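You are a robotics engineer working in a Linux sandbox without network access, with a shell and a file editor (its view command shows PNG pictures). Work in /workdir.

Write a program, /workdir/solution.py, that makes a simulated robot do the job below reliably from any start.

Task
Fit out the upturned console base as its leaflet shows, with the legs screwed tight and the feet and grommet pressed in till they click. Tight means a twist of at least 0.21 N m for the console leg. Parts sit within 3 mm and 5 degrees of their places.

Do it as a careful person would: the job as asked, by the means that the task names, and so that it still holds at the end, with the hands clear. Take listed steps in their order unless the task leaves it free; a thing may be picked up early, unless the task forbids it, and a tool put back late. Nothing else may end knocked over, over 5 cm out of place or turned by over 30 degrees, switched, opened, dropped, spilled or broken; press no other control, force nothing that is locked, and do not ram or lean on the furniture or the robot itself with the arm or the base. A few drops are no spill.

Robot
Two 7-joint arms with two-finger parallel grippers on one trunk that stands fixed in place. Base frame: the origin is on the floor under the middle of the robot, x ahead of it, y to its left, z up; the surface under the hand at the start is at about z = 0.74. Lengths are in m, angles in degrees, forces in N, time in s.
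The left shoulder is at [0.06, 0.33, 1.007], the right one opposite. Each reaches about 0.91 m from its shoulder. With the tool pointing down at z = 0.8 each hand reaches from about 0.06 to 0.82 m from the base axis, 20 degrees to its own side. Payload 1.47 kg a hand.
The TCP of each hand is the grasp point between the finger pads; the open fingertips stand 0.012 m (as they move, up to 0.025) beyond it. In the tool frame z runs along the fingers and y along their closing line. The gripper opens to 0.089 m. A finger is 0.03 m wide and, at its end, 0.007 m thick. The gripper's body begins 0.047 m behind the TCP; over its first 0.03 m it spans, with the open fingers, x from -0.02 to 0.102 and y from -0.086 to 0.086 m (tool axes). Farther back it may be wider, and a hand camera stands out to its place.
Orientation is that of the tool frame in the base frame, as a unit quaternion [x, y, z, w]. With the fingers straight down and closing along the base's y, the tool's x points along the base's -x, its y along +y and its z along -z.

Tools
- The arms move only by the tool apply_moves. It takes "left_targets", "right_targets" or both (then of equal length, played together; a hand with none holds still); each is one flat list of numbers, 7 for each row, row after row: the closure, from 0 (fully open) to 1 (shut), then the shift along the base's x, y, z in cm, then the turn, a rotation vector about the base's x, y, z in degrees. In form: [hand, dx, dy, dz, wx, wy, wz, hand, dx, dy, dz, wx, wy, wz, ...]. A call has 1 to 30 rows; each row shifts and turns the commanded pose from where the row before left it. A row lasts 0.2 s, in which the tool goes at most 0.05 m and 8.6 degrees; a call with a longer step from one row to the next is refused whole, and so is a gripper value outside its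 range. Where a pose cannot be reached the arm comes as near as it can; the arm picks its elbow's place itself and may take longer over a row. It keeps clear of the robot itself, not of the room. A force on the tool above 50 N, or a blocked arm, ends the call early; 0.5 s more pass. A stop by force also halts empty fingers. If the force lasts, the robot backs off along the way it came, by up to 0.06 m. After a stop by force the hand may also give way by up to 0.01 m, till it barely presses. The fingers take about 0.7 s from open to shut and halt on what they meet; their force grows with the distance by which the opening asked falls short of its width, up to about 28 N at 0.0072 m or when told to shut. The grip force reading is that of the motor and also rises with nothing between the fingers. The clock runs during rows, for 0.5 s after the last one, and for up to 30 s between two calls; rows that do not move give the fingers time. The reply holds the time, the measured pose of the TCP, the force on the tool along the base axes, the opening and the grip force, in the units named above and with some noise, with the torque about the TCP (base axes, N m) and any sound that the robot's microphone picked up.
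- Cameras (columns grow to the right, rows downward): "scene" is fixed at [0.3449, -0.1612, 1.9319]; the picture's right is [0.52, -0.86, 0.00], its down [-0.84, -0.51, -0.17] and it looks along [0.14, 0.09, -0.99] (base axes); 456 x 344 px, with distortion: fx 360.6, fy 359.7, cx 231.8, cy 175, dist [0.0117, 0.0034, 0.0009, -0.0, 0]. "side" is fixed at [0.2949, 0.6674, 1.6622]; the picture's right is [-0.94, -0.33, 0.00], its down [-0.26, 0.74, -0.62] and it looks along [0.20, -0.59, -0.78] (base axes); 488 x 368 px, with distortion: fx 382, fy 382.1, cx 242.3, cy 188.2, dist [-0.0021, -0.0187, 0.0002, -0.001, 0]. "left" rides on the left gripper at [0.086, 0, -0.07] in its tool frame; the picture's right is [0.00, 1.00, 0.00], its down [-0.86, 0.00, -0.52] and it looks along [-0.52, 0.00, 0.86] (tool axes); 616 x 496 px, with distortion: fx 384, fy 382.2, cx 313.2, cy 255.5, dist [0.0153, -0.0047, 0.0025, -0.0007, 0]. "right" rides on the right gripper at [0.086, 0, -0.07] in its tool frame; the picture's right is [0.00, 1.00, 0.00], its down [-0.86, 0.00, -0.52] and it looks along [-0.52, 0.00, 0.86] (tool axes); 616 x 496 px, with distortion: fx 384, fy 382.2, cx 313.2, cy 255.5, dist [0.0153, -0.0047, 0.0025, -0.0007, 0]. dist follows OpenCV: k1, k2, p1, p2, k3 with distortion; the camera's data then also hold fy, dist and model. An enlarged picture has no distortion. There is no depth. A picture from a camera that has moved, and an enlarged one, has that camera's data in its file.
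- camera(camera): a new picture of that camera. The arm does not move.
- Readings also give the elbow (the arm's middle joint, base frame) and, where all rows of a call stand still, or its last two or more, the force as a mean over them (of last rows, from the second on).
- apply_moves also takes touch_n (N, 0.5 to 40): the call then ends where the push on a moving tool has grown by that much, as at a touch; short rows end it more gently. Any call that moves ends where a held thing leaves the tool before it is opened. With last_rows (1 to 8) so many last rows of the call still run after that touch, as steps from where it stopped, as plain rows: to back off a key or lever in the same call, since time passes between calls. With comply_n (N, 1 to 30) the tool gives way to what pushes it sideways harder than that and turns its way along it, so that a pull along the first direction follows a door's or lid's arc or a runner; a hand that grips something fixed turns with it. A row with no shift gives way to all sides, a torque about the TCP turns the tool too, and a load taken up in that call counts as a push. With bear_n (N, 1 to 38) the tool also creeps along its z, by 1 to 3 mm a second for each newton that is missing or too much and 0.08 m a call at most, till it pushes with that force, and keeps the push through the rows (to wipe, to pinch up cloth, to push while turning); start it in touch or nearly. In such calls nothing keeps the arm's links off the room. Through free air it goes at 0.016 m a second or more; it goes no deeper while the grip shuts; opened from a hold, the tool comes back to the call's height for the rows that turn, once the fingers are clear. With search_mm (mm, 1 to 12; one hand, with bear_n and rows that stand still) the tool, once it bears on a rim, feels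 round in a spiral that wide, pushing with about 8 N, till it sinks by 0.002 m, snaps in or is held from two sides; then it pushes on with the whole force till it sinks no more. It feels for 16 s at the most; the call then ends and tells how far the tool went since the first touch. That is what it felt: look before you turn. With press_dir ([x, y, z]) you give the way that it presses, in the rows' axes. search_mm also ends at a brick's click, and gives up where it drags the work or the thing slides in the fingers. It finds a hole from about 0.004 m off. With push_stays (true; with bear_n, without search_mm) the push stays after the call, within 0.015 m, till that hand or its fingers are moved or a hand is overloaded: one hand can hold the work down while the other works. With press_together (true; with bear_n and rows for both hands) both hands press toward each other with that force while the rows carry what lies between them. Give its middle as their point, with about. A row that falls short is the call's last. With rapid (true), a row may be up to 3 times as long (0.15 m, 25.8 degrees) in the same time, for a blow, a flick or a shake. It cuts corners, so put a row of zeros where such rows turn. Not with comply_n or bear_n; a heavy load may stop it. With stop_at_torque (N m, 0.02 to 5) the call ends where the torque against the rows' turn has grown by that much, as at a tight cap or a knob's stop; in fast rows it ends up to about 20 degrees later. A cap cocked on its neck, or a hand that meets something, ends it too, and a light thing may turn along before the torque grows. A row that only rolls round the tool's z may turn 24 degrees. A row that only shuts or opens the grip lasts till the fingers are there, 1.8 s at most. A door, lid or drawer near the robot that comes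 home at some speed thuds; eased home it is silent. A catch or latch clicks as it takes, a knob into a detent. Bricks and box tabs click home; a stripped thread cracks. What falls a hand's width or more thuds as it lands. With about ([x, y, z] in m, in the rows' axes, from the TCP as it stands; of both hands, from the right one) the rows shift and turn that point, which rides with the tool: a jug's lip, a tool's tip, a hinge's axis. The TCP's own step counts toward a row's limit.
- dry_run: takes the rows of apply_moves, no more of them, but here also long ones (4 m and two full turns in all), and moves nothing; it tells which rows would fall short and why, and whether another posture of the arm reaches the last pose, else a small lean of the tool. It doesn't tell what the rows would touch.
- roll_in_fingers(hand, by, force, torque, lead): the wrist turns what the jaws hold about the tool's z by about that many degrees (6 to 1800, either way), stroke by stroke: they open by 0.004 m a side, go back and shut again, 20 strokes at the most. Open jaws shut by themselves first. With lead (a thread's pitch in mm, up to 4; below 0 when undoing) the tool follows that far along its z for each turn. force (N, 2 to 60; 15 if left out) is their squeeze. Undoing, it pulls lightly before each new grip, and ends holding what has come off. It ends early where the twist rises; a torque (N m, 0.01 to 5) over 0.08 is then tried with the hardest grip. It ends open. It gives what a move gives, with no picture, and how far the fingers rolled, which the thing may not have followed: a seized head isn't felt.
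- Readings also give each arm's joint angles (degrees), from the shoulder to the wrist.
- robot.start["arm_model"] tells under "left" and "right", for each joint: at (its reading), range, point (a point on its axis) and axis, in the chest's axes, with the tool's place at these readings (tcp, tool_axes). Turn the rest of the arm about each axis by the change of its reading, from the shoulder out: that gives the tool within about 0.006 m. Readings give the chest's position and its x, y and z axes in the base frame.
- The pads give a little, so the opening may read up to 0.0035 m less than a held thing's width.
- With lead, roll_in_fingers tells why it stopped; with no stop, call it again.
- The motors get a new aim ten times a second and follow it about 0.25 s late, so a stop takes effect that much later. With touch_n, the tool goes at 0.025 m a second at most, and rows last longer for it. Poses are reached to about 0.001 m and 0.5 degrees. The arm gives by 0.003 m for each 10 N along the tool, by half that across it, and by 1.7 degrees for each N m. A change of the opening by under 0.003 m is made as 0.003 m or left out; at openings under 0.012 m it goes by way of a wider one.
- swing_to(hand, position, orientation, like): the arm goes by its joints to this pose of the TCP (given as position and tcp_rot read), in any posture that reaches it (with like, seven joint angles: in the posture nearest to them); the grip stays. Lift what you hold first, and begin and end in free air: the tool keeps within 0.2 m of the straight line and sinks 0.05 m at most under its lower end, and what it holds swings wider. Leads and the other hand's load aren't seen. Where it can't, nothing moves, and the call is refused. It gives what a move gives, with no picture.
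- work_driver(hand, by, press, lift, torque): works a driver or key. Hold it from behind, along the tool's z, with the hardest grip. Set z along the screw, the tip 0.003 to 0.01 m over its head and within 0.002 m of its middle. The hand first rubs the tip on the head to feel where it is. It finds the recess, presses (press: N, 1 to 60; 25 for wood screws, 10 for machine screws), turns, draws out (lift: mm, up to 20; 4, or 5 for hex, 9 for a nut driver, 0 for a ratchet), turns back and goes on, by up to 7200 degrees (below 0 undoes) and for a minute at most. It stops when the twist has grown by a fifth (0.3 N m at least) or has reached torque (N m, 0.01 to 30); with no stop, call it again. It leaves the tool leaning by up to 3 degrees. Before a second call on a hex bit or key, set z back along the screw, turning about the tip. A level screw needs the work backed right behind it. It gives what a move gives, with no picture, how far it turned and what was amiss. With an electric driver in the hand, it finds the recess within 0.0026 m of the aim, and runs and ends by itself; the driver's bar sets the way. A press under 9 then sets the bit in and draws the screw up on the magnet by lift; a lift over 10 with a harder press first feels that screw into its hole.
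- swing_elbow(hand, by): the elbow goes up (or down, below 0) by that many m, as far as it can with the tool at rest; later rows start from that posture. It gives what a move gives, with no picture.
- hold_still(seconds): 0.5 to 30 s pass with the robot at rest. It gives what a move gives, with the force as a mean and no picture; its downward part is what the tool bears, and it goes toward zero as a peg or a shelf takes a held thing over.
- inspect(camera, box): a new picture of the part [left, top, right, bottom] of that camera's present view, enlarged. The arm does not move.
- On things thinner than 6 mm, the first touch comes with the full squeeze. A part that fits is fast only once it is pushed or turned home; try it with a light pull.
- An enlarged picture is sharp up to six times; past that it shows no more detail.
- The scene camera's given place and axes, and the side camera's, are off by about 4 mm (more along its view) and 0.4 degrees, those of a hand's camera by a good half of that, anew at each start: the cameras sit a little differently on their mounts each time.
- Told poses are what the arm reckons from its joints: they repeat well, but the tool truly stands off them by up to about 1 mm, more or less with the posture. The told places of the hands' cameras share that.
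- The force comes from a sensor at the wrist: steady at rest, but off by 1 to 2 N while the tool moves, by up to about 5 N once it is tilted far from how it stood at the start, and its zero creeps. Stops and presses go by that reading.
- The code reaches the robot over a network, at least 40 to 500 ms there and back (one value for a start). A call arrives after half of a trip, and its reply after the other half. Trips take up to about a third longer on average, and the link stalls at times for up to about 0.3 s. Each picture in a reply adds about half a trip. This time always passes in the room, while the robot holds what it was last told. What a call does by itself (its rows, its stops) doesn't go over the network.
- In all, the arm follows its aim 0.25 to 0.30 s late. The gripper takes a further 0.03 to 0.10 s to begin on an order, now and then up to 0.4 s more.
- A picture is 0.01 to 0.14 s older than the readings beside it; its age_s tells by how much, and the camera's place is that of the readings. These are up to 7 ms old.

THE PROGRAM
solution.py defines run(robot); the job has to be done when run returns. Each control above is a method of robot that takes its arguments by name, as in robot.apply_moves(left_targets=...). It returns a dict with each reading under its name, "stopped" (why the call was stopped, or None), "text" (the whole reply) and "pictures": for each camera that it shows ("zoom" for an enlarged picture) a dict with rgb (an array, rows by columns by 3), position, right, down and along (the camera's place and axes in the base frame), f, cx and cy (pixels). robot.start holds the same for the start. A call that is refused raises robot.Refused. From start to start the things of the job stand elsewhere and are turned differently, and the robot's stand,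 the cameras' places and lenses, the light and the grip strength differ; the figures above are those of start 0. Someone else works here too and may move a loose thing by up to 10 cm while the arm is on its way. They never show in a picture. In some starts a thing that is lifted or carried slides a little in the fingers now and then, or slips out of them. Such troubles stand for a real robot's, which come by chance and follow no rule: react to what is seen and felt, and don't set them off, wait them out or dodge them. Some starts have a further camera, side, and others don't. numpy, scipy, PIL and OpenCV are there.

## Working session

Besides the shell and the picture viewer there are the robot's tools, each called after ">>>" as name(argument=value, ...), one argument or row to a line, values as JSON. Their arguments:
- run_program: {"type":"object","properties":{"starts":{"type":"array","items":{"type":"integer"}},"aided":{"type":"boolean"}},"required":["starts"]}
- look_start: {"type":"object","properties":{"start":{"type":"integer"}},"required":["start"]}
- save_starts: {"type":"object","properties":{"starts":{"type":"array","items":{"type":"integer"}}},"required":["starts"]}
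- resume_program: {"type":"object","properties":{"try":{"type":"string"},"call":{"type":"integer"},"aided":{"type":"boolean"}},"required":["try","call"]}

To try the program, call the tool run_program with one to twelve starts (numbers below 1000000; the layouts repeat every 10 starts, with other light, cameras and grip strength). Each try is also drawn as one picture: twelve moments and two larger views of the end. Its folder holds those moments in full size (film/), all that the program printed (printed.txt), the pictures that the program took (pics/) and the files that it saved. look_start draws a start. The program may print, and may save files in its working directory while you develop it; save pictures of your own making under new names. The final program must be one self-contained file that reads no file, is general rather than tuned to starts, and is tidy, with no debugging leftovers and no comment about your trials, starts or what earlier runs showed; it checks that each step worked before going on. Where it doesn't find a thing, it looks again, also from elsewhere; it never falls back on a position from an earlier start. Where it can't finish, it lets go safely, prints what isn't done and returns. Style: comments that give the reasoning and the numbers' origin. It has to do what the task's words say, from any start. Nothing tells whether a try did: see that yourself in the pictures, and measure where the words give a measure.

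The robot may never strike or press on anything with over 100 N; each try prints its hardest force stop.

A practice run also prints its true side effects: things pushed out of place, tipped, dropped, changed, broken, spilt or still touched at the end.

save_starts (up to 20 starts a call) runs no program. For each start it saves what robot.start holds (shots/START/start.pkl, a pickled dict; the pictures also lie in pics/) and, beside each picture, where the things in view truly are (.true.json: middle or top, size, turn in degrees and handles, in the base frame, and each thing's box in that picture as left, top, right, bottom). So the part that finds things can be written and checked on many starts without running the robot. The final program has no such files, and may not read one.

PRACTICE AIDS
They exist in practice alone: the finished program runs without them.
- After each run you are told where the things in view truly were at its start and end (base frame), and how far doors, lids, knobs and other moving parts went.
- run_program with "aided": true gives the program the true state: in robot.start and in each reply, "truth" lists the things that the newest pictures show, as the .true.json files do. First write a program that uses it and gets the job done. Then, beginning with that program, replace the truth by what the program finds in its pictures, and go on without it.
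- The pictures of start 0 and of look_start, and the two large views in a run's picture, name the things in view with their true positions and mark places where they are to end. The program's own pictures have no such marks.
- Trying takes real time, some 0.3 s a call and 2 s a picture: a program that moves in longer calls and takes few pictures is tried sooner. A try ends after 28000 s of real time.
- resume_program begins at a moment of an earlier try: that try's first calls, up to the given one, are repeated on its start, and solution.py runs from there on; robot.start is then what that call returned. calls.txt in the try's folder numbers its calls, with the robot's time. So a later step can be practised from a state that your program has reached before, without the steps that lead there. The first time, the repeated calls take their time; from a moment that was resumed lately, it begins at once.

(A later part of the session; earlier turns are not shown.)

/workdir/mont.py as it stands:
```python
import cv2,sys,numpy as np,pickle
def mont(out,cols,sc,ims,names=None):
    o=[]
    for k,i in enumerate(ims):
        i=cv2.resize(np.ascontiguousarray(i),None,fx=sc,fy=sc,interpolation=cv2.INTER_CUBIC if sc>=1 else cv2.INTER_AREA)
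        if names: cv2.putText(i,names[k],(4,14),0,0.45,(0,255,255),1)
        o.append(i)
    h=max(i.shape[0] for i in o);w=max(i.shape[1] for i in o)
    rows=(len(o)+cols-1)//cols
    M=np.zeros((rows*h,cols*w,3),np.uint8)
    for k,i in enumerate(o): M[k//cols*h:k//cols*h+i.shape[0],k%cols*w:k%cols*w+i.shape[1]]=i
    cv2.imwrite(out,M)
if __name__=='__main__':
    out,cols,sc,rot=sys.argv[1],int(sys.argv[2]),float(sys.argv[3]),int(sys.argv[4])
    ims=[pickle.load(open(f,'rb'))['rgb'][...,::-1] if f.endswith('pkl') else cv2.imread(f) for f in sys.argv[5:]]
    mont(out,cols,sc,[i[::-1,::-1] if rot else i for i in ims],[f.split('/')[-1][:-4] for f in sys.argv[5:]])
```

View /workdir/v/a.png

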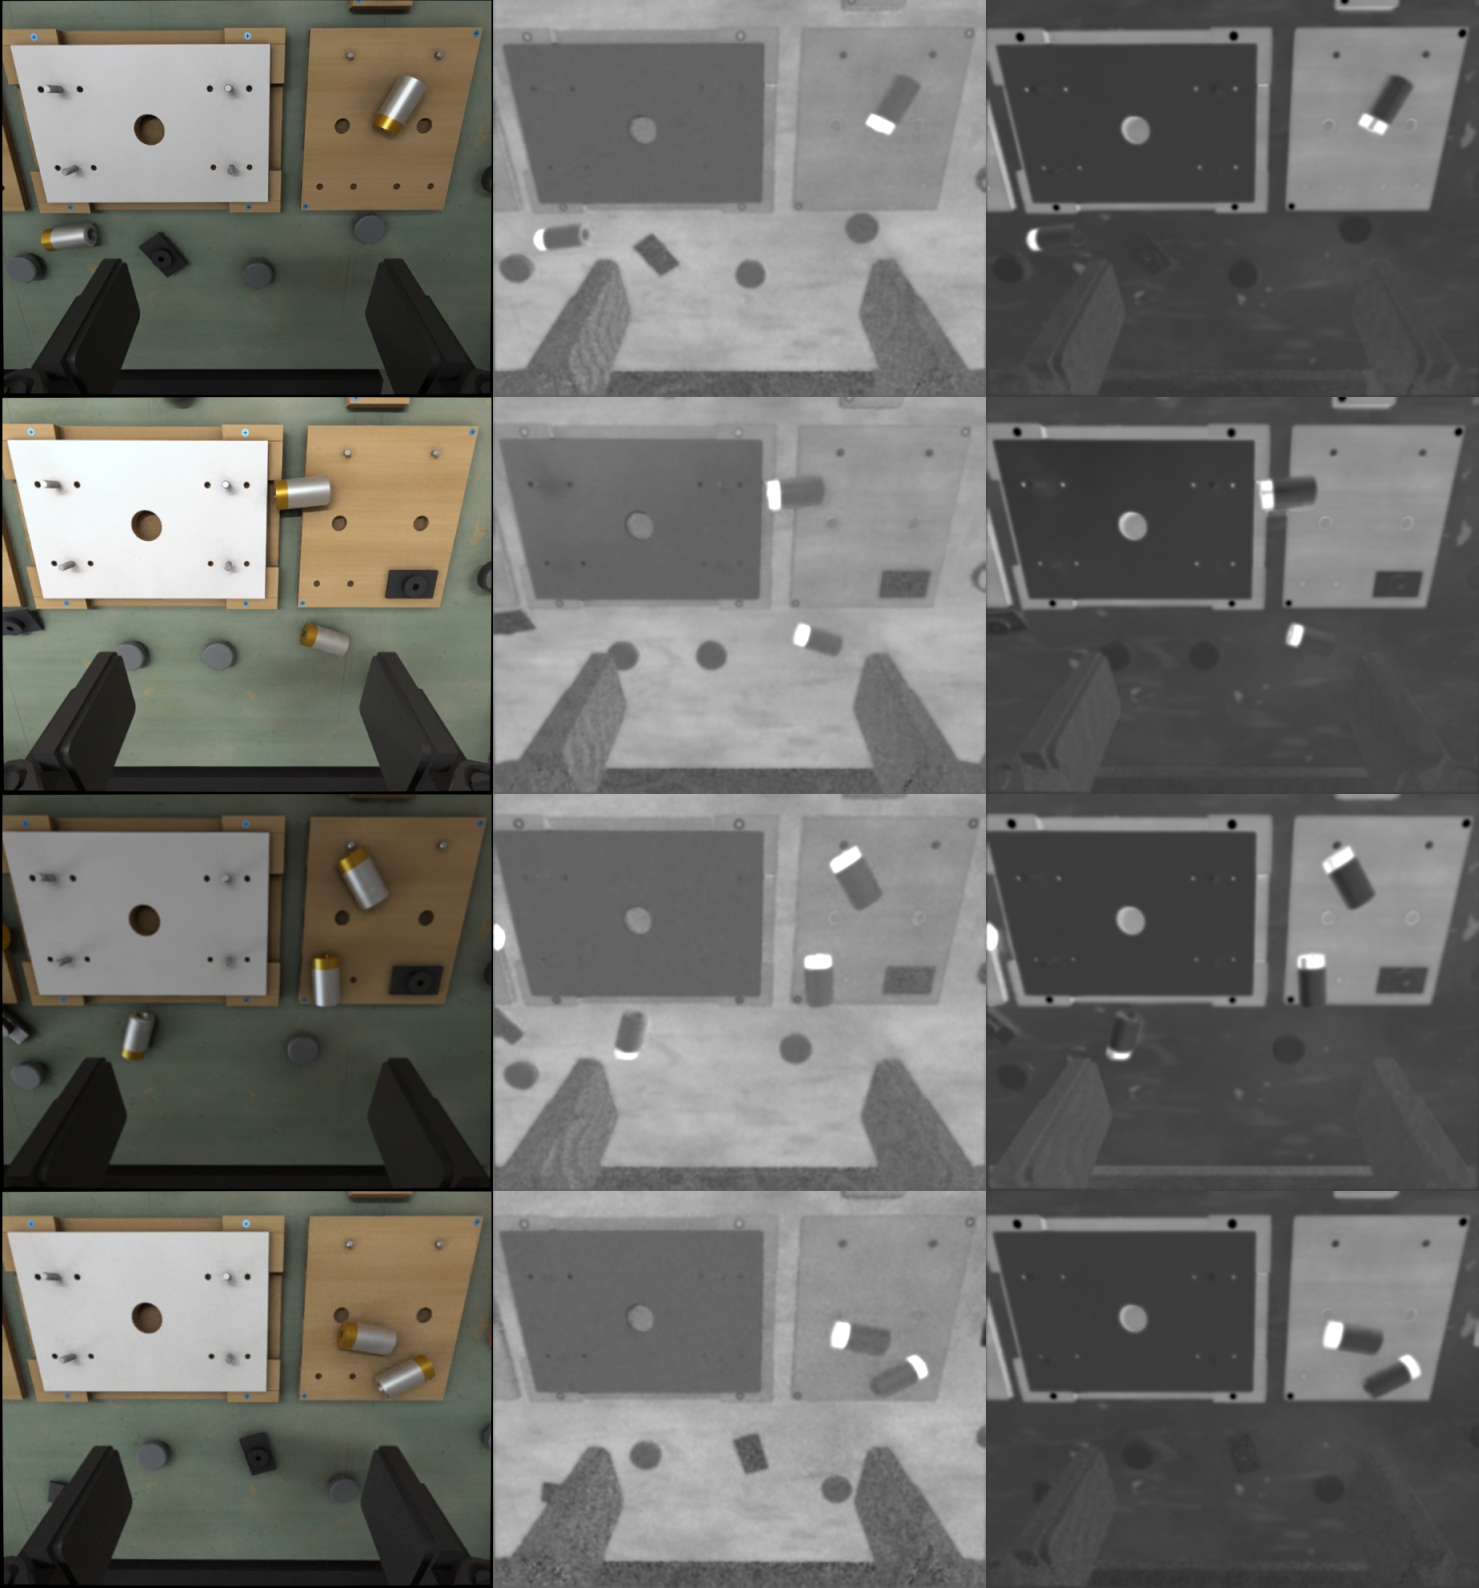

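```bash
cd /workdir; ls; ls src runs; cat src/a_geom.py src/b_shapes.py
```

```text
ba.py
c1.py
c2.py
dev.py
lib0.py
mont.py
ov_arm.py
pics
runs
shots
solution.py
src
start0
t1.py
t2.py
tr.py
v
runs:
002_start0
003_start0
004_start0
004_start6
005_start11
006_start20
006_start21
006_start22
006_start23
006_start25
006_start27
006_start29
006_start4
006_start6
006_start8

src:
a_geom.py
arm0.py
b_shapes.py
c_vision.py
import itertools

import cv2
import numpy as np
from scipy.optimize import least_squares
from scipy.spatial import ConvexHull
from scipy.spatial.transform import Rotation

MM = 0.001
UP = np.array([0.0, 0.0, 1.0])


# ---------------------------------------------------------------- poses (4 x 4 matrices)

def shift(x=0.0, y=0.0, z=0.0):
    pose = np.eye(4)
    pose[:3, 3] = x, y, z
    return pose


def turn(x=0.0, y=0.0, z=0.0):
    """A turn by a rotation vector in degrees."""
    pose = np.eye(4)
    pose[:3, :3] = cv2.Rodrigues(np.radians([x, y, z]))[0]
    return pose


def inverse(pose):
    return np.linalg.inv(pose)


def carry(pose, points):
    """Points (n x 3) in the frame that the pose, or each of a stack of poses, is given in."""
    return points @ np.swapaxes(pose[..., :3, :3], -1, -2) + pose[..., None, :3, 3]


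def step_between(start, end):
    """The shift (m) and the rotation vector (degrees), in base axes, from one pose to another."""
    twist = Rotation.from_matrix(end[:3, :3] @ start[:3, :3].T).as_rotvec(degrees=True)
    return end[:3, 3] - start[:3, 3], twist


def stepped(pose, offset, twist):
    """The pose shifted, and turned about its own origin, in base axes."""
    moved = turn(*twist) @ pose
    moved[:3, 3] = pose[:3, 3] + offset
    return moved


def heading_of(pose):
    return np.degrees(np.arctan2(pose[1, 0], pose[0, 0]))


def tilt_of(pose):
    return np.degrees(np.arccos(np.clip(pose[..., 2, 2], -1, 1)))


def downward(x, y, z, heading, lean=0.0):
    """A tool pose with the fingers down and the camera's side toward the heading.
    A lean above 0 swings the fingers toward the heading, which raises the camera."""
    return shift(x, y, z) @ turn(z=heading) @ turn(y=-lean) @ turn(x=180)


# ---------------------------------------------------------------- shapes

def box(x, y, z):
    """The corners of a box with these spans (mm)."""
    return np.array(list(itertools.product(x, y, z))) * MM


def lathe(*profile, at=(0, 0)):
    """The corners of a round body about z, from (radius, height) pairs in mm."""
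    angles = np.linspace(0, 2 * np.pi, 48 if profile[0][0] > 10 else 16, endpoint=False)
    return np.array([[at[0] + radius * np.cos(a), at[1] + radius * np.sin(a), height]
                     for radius, height in profile for a in angles]) * MM


class Shape:
    """A union of convex solids, with the rims of its holes, as points along its edges."""

    def __init__(self, solids, rims=(), spacing=3 * MM):
        self.solids, self.planes, rows = solids, [], []

        def add(start, end, one_face, other_face):
            length = np.linalg.norm(end - start)
            count = max(1, round(length / spacing))
            for share in (np.arange(count) + 0.5) / count:
                rows.append([start + share * (end - start), (end - start) / length, one_face, other_face])

        for corners in solids:
            hull = ConvexHull(corners)
            self.planes.append(np.unique(hull.equations.round(6), axis=0))
            for face, neighbours in enumerate(hull.neighbors):
                for opposite, other in enumerate(neighbours):
                    normals = hull.equations[[face, other], :3]
                    if other > face and normals[0] @ normals[1] < 0.9999:
                        add(*corners[np.delete(hull.simplices[face], opposite)], *normals)
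        for rim, facing in rims:
            for start, end in zip(rim, np.roll(rim, 1, axis=0)):
                add(start, end, facing * UP, facing * UP / 2)
        self.points, self.tangents, *self.faces = np.swapaxes(rows, 0, 1)
        self.sharp = np.sum(self.faces[0] * self.faces[1], axis=1) < 0.8
        self.corners = np.vstack(solids)

    def edges(self, eye):
        """Which edge points an eye at this place sees, and which of them lie on a solid's outline."""
        rays = eye - self.points
        one, other = (np.sum(normals * rays, axis=1) > 0 for normals in self.faces)
        seen = np.flatnonzero((one != other) | (one & self.sharp))
        for planes in self.planes if len(self.planes) > 1 else ():
            # Clip each ray to the solid, shrunk a little so that it does not hide its own edges.
            outside = self.points[seen] @ planes[:, :3].T + planes[:, 3] + 0.1 * MM
            rate = rays[seen] @ planes[:, :3].T + 1e-12
            enters = np.where(rate < 0, -outside / rate, 0).max(axis=1)
            leaves = np.where(rate > 0, -outside / rate, 1).min(axis=1)
            seen = seen[enters >= leaves]
        return seen, (one != other)[seen]

    def lowest(self, pose):
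        return carry(pose, self.corners)[:, 2].min()

    def resting(self, pose, height):
        """The pose, raised or lowered till the shape rests on a level at that height."""
        return shift(z=height - self.lowest(pose)) @ pose


STUDS = [(x, y) for x in (45, -45) for y in (95, -95)]
BASE = Shape([box((-90, 90), (-140, 140), (-0.2, 0))] + [lathe((4, 0), (4, 24), at=stud) for stud in STUDS],
             [(lathe((18.2, 0)), 1)]
             + [(lathe((3.3, 0), at=(x, y + side)), 1) for x, y in STUDS for side in (-22, 22)], spacing=6 * MM)
SHAPES = {
    'grommet': Shape([lathe((22, 1), (22, 11)), lathe((16, -11), (18, -9), (18, 1))],
                     [(lathe((14, 11)), 1), (lathe((14, -11)), -1)]),
    'plate': Shape([box((-31, 31), (-19, 19), (-4.5, 0.5)), lathe((14, 0.5), (14, 10.5))]
                   + [lathe((3, -10.5), (3, -4.5), at=(x, 0)) for x in (-22, 22)],
                   [(lathe((4.4, 10.5)), 1), (lathe((4.4, -4.5)), -1)]),
    'leg': Shape([lathe((16, -30), (16, -18)), lathe((16, -18), (16, 27), (13, 30))],
                 [(lathe((4.3, -30)), -1), (lathe((8.2, 30)), 1)]),
    'plinth': Shape([box((-135, 135), (-6, 6), (-31, 31))]
                    + [lathe((21, -5), (21, 5), at=(x, 37)) for x in (-95, 95)]
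                    + [box((x - 8, x + 8), (6, 17.5), (-5, 5)) for x in (-95, 95)]
                    + [box((x - 15, x + 15), (6, 8), (-13, 13)) for x in (-95, 95)],
                    [(lathe((17, 5 * up), at=(x, 37)), up) for x in (-95, 95) for up in (1, -1)], spacing=6 * MM),
    'foot': Shape([lathe((21, -2), (21, 9), (19, 11)), lathe((7, -11), (8, -10), (8, -2))]),
}


def fingertip(opening):
    """How far the fingertips stand beyond the TCP. The fingers ride on 55 mm links, which
    gives the stated 12 mm when open and 25 mm at the most."""
    return np.sqrt(0.055 ** 2 - (opening / 2 - 0.009) ** 2) - 0.030


def finger_solids(opening):
    """Pad, back and linkage of each finger, in the tool frame, as measured in side views."""
    half, tip = opening / 2 / MM, fingertip(opening) / MM
    finger = [box((-15, 15), (half, half + 7), (tip - 39, tip)),
              box((-8, 8), (half + 7, half + 13.5), (tip - 45, tip - 9)),
              np.vstack([box((-14.5, 14.5), (half + 2, half + 18), (tip - 56, tip - 41)),
                         box((-14.5, 14.5), (13, 30), (-60, -50))]),
              np.vstack([box((-7, 7), (half + 8, half + 20), (tip - 56, tip - 42)),
                         box((-7, 7), (45, 54 + 0.75 * half), (tip - 75, tip - 65))])]
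    return [corners * [1, side, 1] for corners in finger for side in (1, -1)]
```

```bash
cd /workdir; cat src/c_vision.py src/arm0.py t1.py dev.py
```

```text
# ---------------------------------------------------------------- pictures

def sample(image, pixels):
    """The image's values at these pixels (rows x columns x 2); zero outside it."""
    return cv2.remap(image, pixels.astype(np.float32), None, cv2.INTER_LINEAR)


class View:
    """A picture of a hand's camera, without distortion, with its fingers masked out."""

    def __init__(self, picture, tool, opening, mount=np.eye(4), white=np.ones(3)):
        self.lens = np.array([[picture['f'], 0, picture['cx']],
                              [0, picture.get('fy', picture['f']), picture['cy']], [0, 0, 1]])
        self.told = shift(*picture['position'])
        axes = np.transpose([picture['right'], picture['down'], picture['along']])
        self.told[:3, :3] = Rotation.from_matrix(axes).as_matrix()
        self.camera = self.told @ mount
        self.eye = self.camera[:3, 3]
        rgb = picture['rgb'] if 'dist' not in picture else cv2.undistort(picture['rgb'], self.lens, picture['dist'])
        self.rgb = (rgb / white).astype(np.float32)
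        self.zoom = picture['f'] / 384

        fingers = self.silhouette(finger_solids(opening), tool)
        fingers[[0, -1]] = fingers[:, [0, -1]] = 1
        self.clear = 1 - cv2.dilate(fingers, np.ones((int(9 * self.zoom),) * 2)).astype(np.float32)

        # Slopes of brightness and of two colour differences, relative to the local brightness.
        # Colour counts more: a grey foot is about as bright as the green bench.
        red, green, blue = cv2.split(self.rgb)
        blur = 0.9 * self.zoom ** 0.5
        grey = (red + green + blue) / 3
        layers = cv2.merge([cv2.GaussianBlur(grey, (0, 0), blur),
                            cv2.GaussianBlur(2.5 * (green - (red + blue) / 2), (0, 0), 1.5 * blur),
                            cv2.GaussianBlur(0.7 * (red - blue), (0, 0), 1.5 * blur)])
        self.level = cv2.GaussianBlur(grey, (0, 0), 3 * blur) + 20
        self.slopes = [cv2.Sobel(layers, -1, *order, scale=1 / 8) for order in ((1, 0), (0, 1))]

    def project(self, points):
        """The pixels of these points, and how many pixels a metre spans there."""
        local = (points - self.eye) @ self.camera[:3, :3]
        depth = np.maximum(local[..., 2], 0.005)
        return local[..., :2] / depth[..., None] * self.lens.diagonal()[:2] + self.lens[:2, 2], self.lens[0, 0] / depth

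    def shows(self, points):
        return sample(self.clear, self.project(points)[0][None])[0] > 0.9

    def silhouette(self, solids, pose):
        mask = np.zeros(self.rgb.shape[:2], np.uint8)
        for corners in solids:
            pixels = self.project(carry(pose, corners))[0]
            cv2.fillConvexPoly(mask, cv2.convexHull(pixels.round().astype(np.int32)), 1)
        return mask

    def edges(self, shape, pose):
        """The shape's edge points that this view shows: place, pixel, scale, the edge's
        normal in the picture, and whether the point lies on an outline."""
        seen, outline = shape.edges((self.eye - pose[:3, 3]) @ pose[:3, :3])
        points = carry(pose, shape.points[seen])
        pixels, scale = self.project(points)
        along = self.project(points + MM * shape.tangents[seen] @ pose[:3, :3].T)[0] - pixels
        length = np.linalg.norm(along, axis=1)
        normals = along[:, ::-1] * [1, -1] / (length[:, None] + 1e-9)
        keep = self.shows(points) & (length > 0.25 * MM * scale)
        return points[keep], pixels[keep], scale[keep], normals[keep], outline[keep]

    def contrast(self, pixels, normals):
        """At pixels (n x m x 2): the slope across each of the n edges, and how surely (0 to 1)
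        an edge of that direction lies there."""
        right, down = (sample(slope, pixels) for slope in self.slopes)
        u, v = normals[:, 0, None, None], normals[:, 1, None, None]
        across, along = np.sum((right * u + down * v) ** 2, axis=2), np.sum((right * v - down * u) ** 2, axis=2)
        # The grain of a picture gives slopes of about 1 % a pixel.
        grain = (0.012 * sample(self.level, pixels) / self.zoom ** 0.5) ** 2
        return np.sqrt(across), across / (across + 4 * along + grain + 1e-6)

    def match(self, pixels, scale, normals, reach):
        """How far along its normal (m) each edge point is from the likeliest edge, and how sure that edge is."""
        steps = np.linspace(-2.5, 2.5, 21)
        width = np.maximum(reach * scale, 0.7)
        slope, sure = self.contrast(pixels[:, None] + (width[:, None] * steps)[..., None] * normals[:, None], normals)
        before, here, after = slope[:, :-2], slope[:, 1:-1], slope[:, 2:]
        merit = sure[:, 1:-1] * (here >= before) * (here > after) * np.exp(-steps[1:-1] ** 2 / 4)
        best = np.arange(len(pixels)), np.argmax(merit * here ** 0.3, axis=1)
        between = (before[best] - after[best]) / (2 * (before[best] + after[best] - 2 * here[best]) - 1e-9)
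        return (steps[best[1] + 1] + 0.25 * np.clip(between, -1, 1)) * width / scale, merit[best]


def fit(shape, pose, views, reaches=(3, 2, 1.3, 0.8, 0.6, 0.6), give=(10, 10, 10, 10, 10, 20)):
    """Moves the shape's edges onto those in the views, looking less far (mm) in each round.
    Give is how far the pose may be off along and about its own axes (mm, degrees).
    Returns the pose and the share of its edges that the views bear out."""
    spring = 0.6 * MM / (np.array(give) * np.repeat([MM, np.pi / 180], 3))
    gone, support = np.zeros(6), 0.0
    for reach in reaches:
        rows, gaps, merits, weights = [], [], [], []
        for view in views:
            points, pixels, scale, normals, outline = view.edges(shape, pose)
            if len(points) < 10:
                continue
            gap, merit = view.match(pixels, scale, normals, reach * MM)
            slant = np.sum(normals * (pixels - view.lens[:2, 2]), axis=1) / view.lens[0, 0]
            way = np.c_[normals, -slant] @ view.camera[:3, :3].T @ pose[:3, :3]
            rows.append(np.c_[way, np.cross((points - pose[:3, 3]) @ pose[:3, :3], way)])
            gaps.append(gap), merits.append(merit), weights.append(np.where(outline, 1, 0.5))
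        if not rows:
            return pose, 0.0
        rows, gaps, merits, weights = map(np.concatenate, (rows, gaps, merits, weights))
        change = np.zeros(6)
        for _ in range(4):
            trust = weights * merits / (1 + ((gaps - rows @ change) / (0.5 * reach * MM)) ** 2)
            change = np.linalg.solve(rows.T * trust @ rows + np.diag(spring ** 2),
                                     rows.T * trust @ gaps - spring ** 2 * gone)
        gone += change
        pose = pose @ shift(*change[:3]) @ turn(*np.degrees(change[3:]))
        support = np.average(merits, weights=weights)
    return pose, support


def calibrate(views, base):
    """The camera's true seat on its mount and the base's pose, from views of the base with the
    hand turned in different ways. The base lies level, at a height that is known from touch."""
    sightings = []
    for view in views:
        pose, support = fit(BASE, base, [view], reaches=(6, 4, 3, 2, 1.3, 0.8, 0.6, 0.6), give=(10, 10, 5, 1, 1, 3))
        if support > 0.55:
            points, pixels, scale = view.edges(BASE, pose)[:3]
            sightings.append((view, carry(inverse(pose), points[::5]), pixels[::5], scale[::5, None]))

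    def poses(x):
        return shift(*x[:3] * MM) @ turn(*x[3:6]), base @ shift(*x[6:8] * MM) @ turn(z=x[8])

    def misfit(x):
        mount, placed = poses(x)
        # The told seat is off by about 2.5 mm and 0.25 degrees.
        errors = [0.5 * x[:3] / 2.5, 0.5 * x[3:6] / 0.25]
        for view, points, pixels, scale in sightings:
            moved = carry(view.camera @ inverse(view.told @ mount) @ placed, points)
            errors.append(np.ravel((view.project(moved)[0] - pixels) / scale / MM))
        return np.concatenate(errors)

    result = least_squares(misfit, np.zeros(9), loss='soft_l1', f_scale=0.5)
    return (*poses(result.x), len(sightings), np.std(result.fun))


class Arm:
    def __init__(self, robot, name):
        self.robot, self.name, self.reply, self.closure = robot, name, robot.start, 0.0
        model = robot.start['arm_model'][name]
        chest = shift(*robot.start['chest position'])
        chest[:3, :3] = np.transpose(robot.start['chest axes'])
        self.zero, self.range = np.array(model['at']), np.array(model['range'])
        self.points = carry(chest, np.array(model['point']))
        self.axes = np.array(model['axis']) @ chest[:3, :3].T
        self.axes /= np.linalg.norm(self.axes, axis=1, keepdims=True)
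        self.home = chest @ shift(*model['tcp'])
        self.home[:3, :3] = Rotation.from_matrix(chest[:3, :3] @ np.transpose(model['tool_axes'])).as_matrix()
        self.shoulder = self.points[1]

    def chain(self, angles):
        pose = np.tile(np.eye(4), (len(angles), 1, 1))
        points, axes = [], []
        for point, axis, change in zip(self.points, self.axes, np.radians(angles - self.zero).T):
            points.append(pose[:, :3, :3] @ point + pose[:, :3, 3])
            axes.append(pose[:, :3, :3] @ axis)
            joint = np.tile(np.eye(4), (len(angles), 1, 1))
            joint[:, :3, :3] = Rotation.from_rotvec(np.outer(change, axis)).as_matrix()
            joint[:, :3, 3] = point - joint[:, :3, :3] @ point
            pose = pose @ joint
        return pose @ self.home, np.stack(points, 1), np.stack(axes, 1)

    def solve(self, poses):
        poses = np.reshape(poses, (-1, 4, 4))
        wrist = poses[:, :3, 3] - 0.247 * poses[:, :3, 2] - self.shoulder
        angles = np.tile([0.0, 15, 0, 100, 0, 65, 0], (len(poses), 1))
        angles[:, 0] = np.degrees(np.arctan2(wrist[:, 1], wrist[:, 0])) * np.sign(self.axes[0, 2])
        used = [0, 1, 3, 4, 5]
        for _ in range(14):
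            tool, points, axes = self.chain(angles)
            error = np.c_[poses[:, :3, 3] - tool[:, :3, 3], 0.25 * (poses[:, :3, 2] - tool[:, :3, 2])]
            slopes = np.concatenate([np.cross(axes, tool[:, None, :3, 3] - points),
                                     0.25 * np.cross(axes, tool[:, None, :3, 2])], 2)[:, used]
            change = np.linalg.solve(slopes @ slopes.transpose(0, 2, 1) + 2e-5 * np.eye(5), slopes @ error[..., None])
            change = np.degrees(change[..., 0])
            angles[:, used] += change / np.maximum(1, np.abs(change).max(1, keepdims=True) / 25)
        tool, points, axes = self.chain(angles)
        across = np.sum(np.cross(tool[:, :3, 0], poses[:, :3, 0]) * axes[:, 6], 1)
        angles[:, 6] = np.degrees(np.arctan2(across, np.sum(tool[:, :3, 0] * poses[:, :3, 0], 1)))
        inside = np.all((angles > self.range[:, 0] + 8) & (angles < self.range[:, 1] - 8), 1)
        return angles, inside & (np.linalg.norm(error, axis=1) < 0.5 * MM) & (angles[:, 3] > 42)

    def read(self, what):
        return np.array(self.reply[f'{self.name}_{what}'])

    @property
    def pose(self):
        pose = shift(*self.read('position'))
        pose[:3, :3] = Rotation.from_quat(self.read('tcp_rot')).as_matrix()
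        return pose

    def swing(self, pose):
        q, ok = self.solve(pose)
        if not ok[0]: print('unreachable', pose[:3,3], q); return None
        self.reply = self.robot.swing_to(hand=self.name, position=pose[:3, 3].tolist(),
            orientation=Rotation.from_matrix(pose[:3, :3]).as_quat().tolist(), like=q[0].tolist())
        return self.reply

    def rows(self, offset=(0,0,0), twist=(0,0,0), speed=0.2, still=0, **options):
        count = int(np.ceil(max(np.linalg.norm(offset) / (0.2 * speed), np.linalg.norm(twist) / 8)))
        rows = [[self.closure, *(np.array(offset) * 100 / count), *(np.array(twist) / count)] for _ in range(count)] + [[self.closure] + [0] * 6] * still
        for first in range(0, len(rows), 30):
            self.reply = self.robot.apply_moves(**{self.name + '_targets': np.ravel(rows[first:first + 30]).tolist()}, **options)
            if self.reply['stopped']: break
        return self.reply

    def move(self, pose, **kw):
        return self.rows(*step_between(self.pose, pose), **kw)

    def jaws(self, width, still=1):
        self.closure = float(np.clip(1 - width / 0.0888, 0, 1))
        return self.rows(still=still)

import pickle, time
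np.set_printoptions(precision=4, suppress=True, linewidth=170)
def save(name,pic,**extra):
    pickle.dump(dict(pic,**extra),open(name+'.pkl','wb'))
def snap(arm,name,P=None,rad=0.045):
    r=arm.robot.camera(camera=arm.name);pic=r['pictures'][arm.name];save(name,pic,tool=arm.pose,hand=arm.name,truth=r.get('truth'),width=float(arm.read('grip_width')))
    if P is not None:
        d=np.array(P)-pic['position'];z=d@pic['along']
        u,v=d@pic['right']/z*pic['f']+pic['cx'],d@pic['down']/z*pic['fy']+pic['cy'];h=rad*pic['f']/z
        H,W=pic['rgb'].shape[:2]
        b=[max(0,int(u-h*1.24)),max(0,int(v-h)),min(W,int(u+h*1.24)),min(H,int(v+h))]
        try: save(name+'z',arm.robot.inspect(camera=arm.name,box=b)['pictures']['zoom'],tool=arm.pose,hand=arm.name,truth=r.get('truth'),width=float(arm.read('grip_width')))
        except arm.robot.Refused as e: print(name,b,e)
def show(A,tag=''):
    r=A.reply
    extra=[l for l in r['text'].split('\n') if not l.startswith(('t:','left_','right_','chest','left joints','right joints'))]
    print(tag,'t',r['t'],A.read('position'),'F',A.read('force'),'T',A.read('ft_torque'),'w',A.read('grip_width'),A.read('finger_force'),extra)
def run(robot):
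    L=Arm(robot,'left');R=Arm(robot,'right')
    base=[t for t in robot.start['truth'] if t['name']=='console base'][0]['centre']
    def sw(A,T):
        try: r=A.swing(T)
        except robot.Refused as e: print('refused',e);return
        if r and r['stopped']: print(T[:3,3],r['stopped'])
    sw(R,downward(0.40,-0.33,1.05,0))
    for A,s in((L,1),(R,-1)):
        for k,(h,lean,z,dx) in enumerate([(-s*165,0,0.93,0),(-s*80,0,0.96,0),(s*80,0,0.93,0),(0,0,0.98,0),(0,0,0.87,-0.055)]):
            sw(A,downward(base[0]+dx-0.02*(k<4),base[1]+s*0.04*(k<4),z,h,lean));A.rows(still=1);snap(A,f'cal_{A.name}{k}')
        A.jaws(0);A.rows([0,0,-0.065]);A.rows([0,0,-0.02],speed=0.008,touch_n=3);o=[(A.read('position')[2],A.read('force')[2])]
        for f in (3,10):
            A.rows(still=6,bear_n=f);o.append((A.read('position')[2],A.read('mean force')[2]))
        print(A.name,np.ravel(o));np.save('touch_'+A.name,o)
        A.rows([0,0,0.1]);A.jaws(0.0888)
        k=0
        for x,lean,ys in((0.46,0,(0.12,0.34)),(0.55,12,(0.34,0.12)),(0.66,25,(0.12,0.34))):
            for y in ys:
                sw(A,downward(x,base[1]+s*y,1.05,0,lean));A.rows(still=1);snap(A,f'sv_{A.name}{k}');k+=1
        sw(A,downward(0.40,s*0.33,1.05,0))
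import pickle,numpy as np,cv2,glob,sys,time
from mont import mont
np.set_printoptions(precision=2,suppress=True,linewidth=170)
import os
for f in sorted(glob.glob('/workdir/src/?_*.py')): exec(compile(open(f).read(),f,'exec'))
def ld(f): return pickle.load(open(f,'rb'))
def view(f,mount=np.eye(4),white=np.ones(3)):
    p=ld(f);return View(p,p.get('tool',shift(z=5)),p.get('width',0.0888),mount,white)
def draw(v,items,im=None,gain=1.0):
    im=np.clip(v.rgb[...,::-1]*gain,0,255).astype(np.uint8).copy() if im is None else im
    for sh,T in items:
        P,px,s,n,o=v.edges(sh,T)
        for (u,w),oo in zip(px,o): cv2.circle(im,(int(round(u*16)),int(round(w*16))),10,(0,0,255) if oo else (0,255,255),-1,cv2.LINE_AA,4)
    return im
def desc(T): return f'{T[:3,3]*1000} head {heading_of(T):.1f} tilt {tilt_of(T):.1f}'
def dataset(R):
    i=int(R.split('start')[1]);from tr import truth
    T=truth(i%10);by=[t for t in T if t['name']=='console base'][0]['centre'][1];out={}
    for h in('left','right'):
        z=np.load(f'{R}/touch_{h}.npy')[1,0]-fingertip(0)
        vs=[view(f'{R}/cal_{h}{k}.pkl') for k in range(5)]
        m,b,n,e=calibrate(vs,shift(0.585,by,z))
        w=[np.median(v.rgb[(v.silhouette(BASE.solids[:1],b)>0)&(v.clear>0.5)],0) for v in vs]
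        white=np.mean(w,0);white/=white.mean()
        out[h]=dict(m=m,b=b,n=n,e=e,w=np.array(w),white=white,views=[view(f'{R}/sv_{h}{k}.pkl',m,white) for k in range(6)],cal=[view(f'{R}/cal_{h}{k}.pkl',m,white) for k in range(5)])
    return T,out
```

```bash
cd /workdir; cat mont.py tr.py; cat c2.py; cat ov_arm.py; python3 mont.py v/sv6.png 4 0.8 0 runs/006_start6/sv_left{0,1,2,3,4,5}.pkl runs/006_start6/sv_right{0,1,2,3,4,5}.pkl
```

```text
import cv2,sys,numpy as np,pickle
def mont(out,cols,sc,ims,names=None):
    o=[]
    for k,i in enumerate(ims):
        i=cv2.resize(np.ascontiguousarray(i),None,fx=sc,fy=sc,interpolation=cv2.INTER_CUBIC if sc>=1 else cv2.INTER_AREA)
        if names: cv2.putText(i,names[k],(4,14),0,0.45,(0,255,255),1)
        o.append(i)
    h=max(i.shape[0] for i in o);w=max(i.shape[1] for i in o)
    rows=(len(o)+cols-1)//cols
    M=np.zeros((rows*h,cols*w,3),np.uint8)
    for k,i in enumerate(o): M[k//cols*h:k//cols*h+i.shape[0],k%cols*w:k%cols*w+i.shape[1]]=i
    cv2.imwrite(out,M)
if __name__=='__main__':
    out,cols,sc,rot=sys.argv[1],int(sys.argv[2]),float(sys.argv[3]),int(sys.argv[4])
    ims=[pickle.load(open(f,'rb'))['rgb'][...,::-1] if f.endswith('pkl') else cv2.imread(f) for f in sys.argv[5:]]
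    mont(out,cols,sc,[i[::-1,::-1] if rot else i for i in ims],[f.split('/')[-1][:-4] for f in sys.argv[5:]])
import json,glob,sys,pickle
def truth(i):
    T={}
    for f in glob.glob(f'shots/{i}/pics/*.true.json'):
        for t in json.load(open(f))['things']:
            T[(t['name'],tuple(t['centre']))]=t
    return [T[k] for k in sorted(T)]
if __name__=='__main__':
  for i in map(int,sys.argv[1:]):
    d=pickle.load(open(f'shots/{i}/start.pkl','rb'))
    print('start',i,list(d['pictures']),d['left_position'],d['right_position'],d['chest position'])
    for t in truth(i): print('  ',t['name'][-6:],t['centre'],t['yaw'],t['tilt'],t['foot_top_z'],{k:v for k,v in t.items() if k not in('name','centre','yaw','tilt','foot_top_z','size','box')} or '')
from dev import *
ims=[];st={}
for R in sorted(glob.glob('runs/006_*')):
    T,D=dataset(R)
    for h,d in D.items():
        row={}
        for v in d['views']:
            L=np.log(cv2.GaussianBlur(v.rgb,(0,0),1.5)+8);F=np.dstack([L.mean(2),L[...,1]-(L[...,0]+L[...,2])/2,L[...,0]-L[...,2]])
            def at(n,P):
                P=np.array([P])
                if v.shows(P)[0]: row.setdefault(n,[]).append(sample(F,v.project(P)[0][None])[0,0])
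            b=d['b'][:3,3]
            at('white',b+[0.04,0,0]);at('table',[0.28,b[1]+0.2,.74]);at('table',[0.28,b[1]-0.2,.74]);at('table',[0.62,b[1]-0.41,.74]);at('table',[0.88,b[1]+0.33,.74]);at('wood',[0.54,b[1]-0.36,.752]);at('wood',[0.54,b[1]+0.36,.752])
            for t in T:
                c=np.array(t['centre'])
                if t['name']=='glide foot': at('foot',c+[0,0,.011])
                if t['name']=='leg plate': at('plate',c+[0.009,0,.0105])
                if t['name']=='cable grommet': at('grom',c+[0.018,0,.011])
                if t['name']=='console leg':
                    a=np.radians(t['yaw']);at('brass',c+[-.024*np.cos(a),-.024*np.sin(a),.01]);at('steel',c+[.01*np.cos(a),.01*np.sin(a),.01])
                if t['name']=='plinth board':
                    a=np.radians(t['yaw']);at('edge',c+[.026*np.sin(a),-.026*np.cos(a),.031])
        for n in row: st.setdefault(n,[]).extend(row[n])
        print(R[9:],h,d['m'][:3,3]*1000,desc(d['b']),d['n'],round(d['e'],2),d['white'],'table',np.mean(row['table'],0),'foot',np.mean(row['foot'],0))
        if R[-7:] in('_start4','_start6','_start8','start21') and h=='right':
            v=d['views'][3];L=np.log(cv2.GaussianBlur(v.rgb,(0,0),1.5)+8);g=L[...,1]-(L[...,0]+L[...,2])/2;w=L[...,0]-L[...,2]
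            ims+=[draw(v,[]),cv2.cvtColor(np.clip(100+g*700,0,255).astype(np.uint8),8),cv2.cvtColor(np.clip(60+w*170,0,255).astype(np.uint8),8)]
for n,a in st.items(): print(n,len(a),*np.percentile(a,[1,10,50,90,99],axis=0).T)
mont('v/a.png',3,0.8,ims)
import solution as S,pickle,numpy as np,cv2
from mont import mont
def spheres(A,q):
    T,p,a=A.chain(np.array([q]));T,p,a=T[0],p[0],a[0]
    sg=1 if A.name=='right' else -1
    up=a[2]*sg;fore=a[4]*sg;z=T[:3,2]
    return [(p[1]+0.09*a[1],0.055),(p[1]+0.12*up+0.09*a[1],0.055),(p[1]+0.13*up,0.055),(p[1]+0.2*up-0.01*a[3],0.055),(p[3]-0.04*up-0.055*a[3],0.05),(p[3]-0.065*a[3],0.05),(p[3],0.05),(p[3]+0.05*a[3],0.05),(p[4]-0.26*fore+0.045*a[3],0.05),(p[4]-0.25*fore,0.05),(p[4]-0.17*fore,0.045),(p[4]-0.12*fore-0.03*a[5],0.04),(p[4]-0.06*fore-0.06*a[5],0.04),(p[4]-0.06*a[5],0.042),(p[4],0.045),(p[4]+0.03*a[5],0.045),(p[6],0.048),(p[6]+0.06*z,0.04)]
ims=[]
for i,c in((0,'scene'),(1,'scene'),(3,'scene'),(7,'scene'),(2,'scene'),(4,'side')):
    class R: start=pickle.load(open(f'shots/{i}/start.pkl','rb'))
    pic=R.start['pictures'][c];im=cv2.resize(pic['rgb'][...,::-1],None,fx=1.4,fy=1.4)
    for n in('left','right'):
        A=S.Arm(R,n)
        for P,r in spheres(A,R.start[n+'_joint angles']):
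            d=P-pic['position'];z=d@pic['along']
            cv2.circle(im,(int(1.4*(d@pic['right']/z*pic['f']+pic['cx'])),int(1.4*(d@pic['down']/z*pic['f']+pic['cy']))),int(1.4*r/z*pic['f']),(0,0,255),1)
    ims.append(im)
mont('v/a.png',3,1,ims)
print([round(P[1]-r,3) for P,r in spheres(A,[28.6,-29.6,5.3,131.4,-9.4,61.7,36.4])])
print([round(P[0]-r,3) for P,r in spheres(A,[28.6,-29.6,5.3,131.4,-9.4,61.7,36.4])])
print([round(P[1]-r,3) for P,r in spheres(A,[2.3,-43.9,-0.2,141.5,-1,62.5,2.3])])
print([round(P[1]-r,3) for P,r in spheres(A,[23.2,-39.2,-0.9,138.5,-8.9,62.3,25.3])])
```

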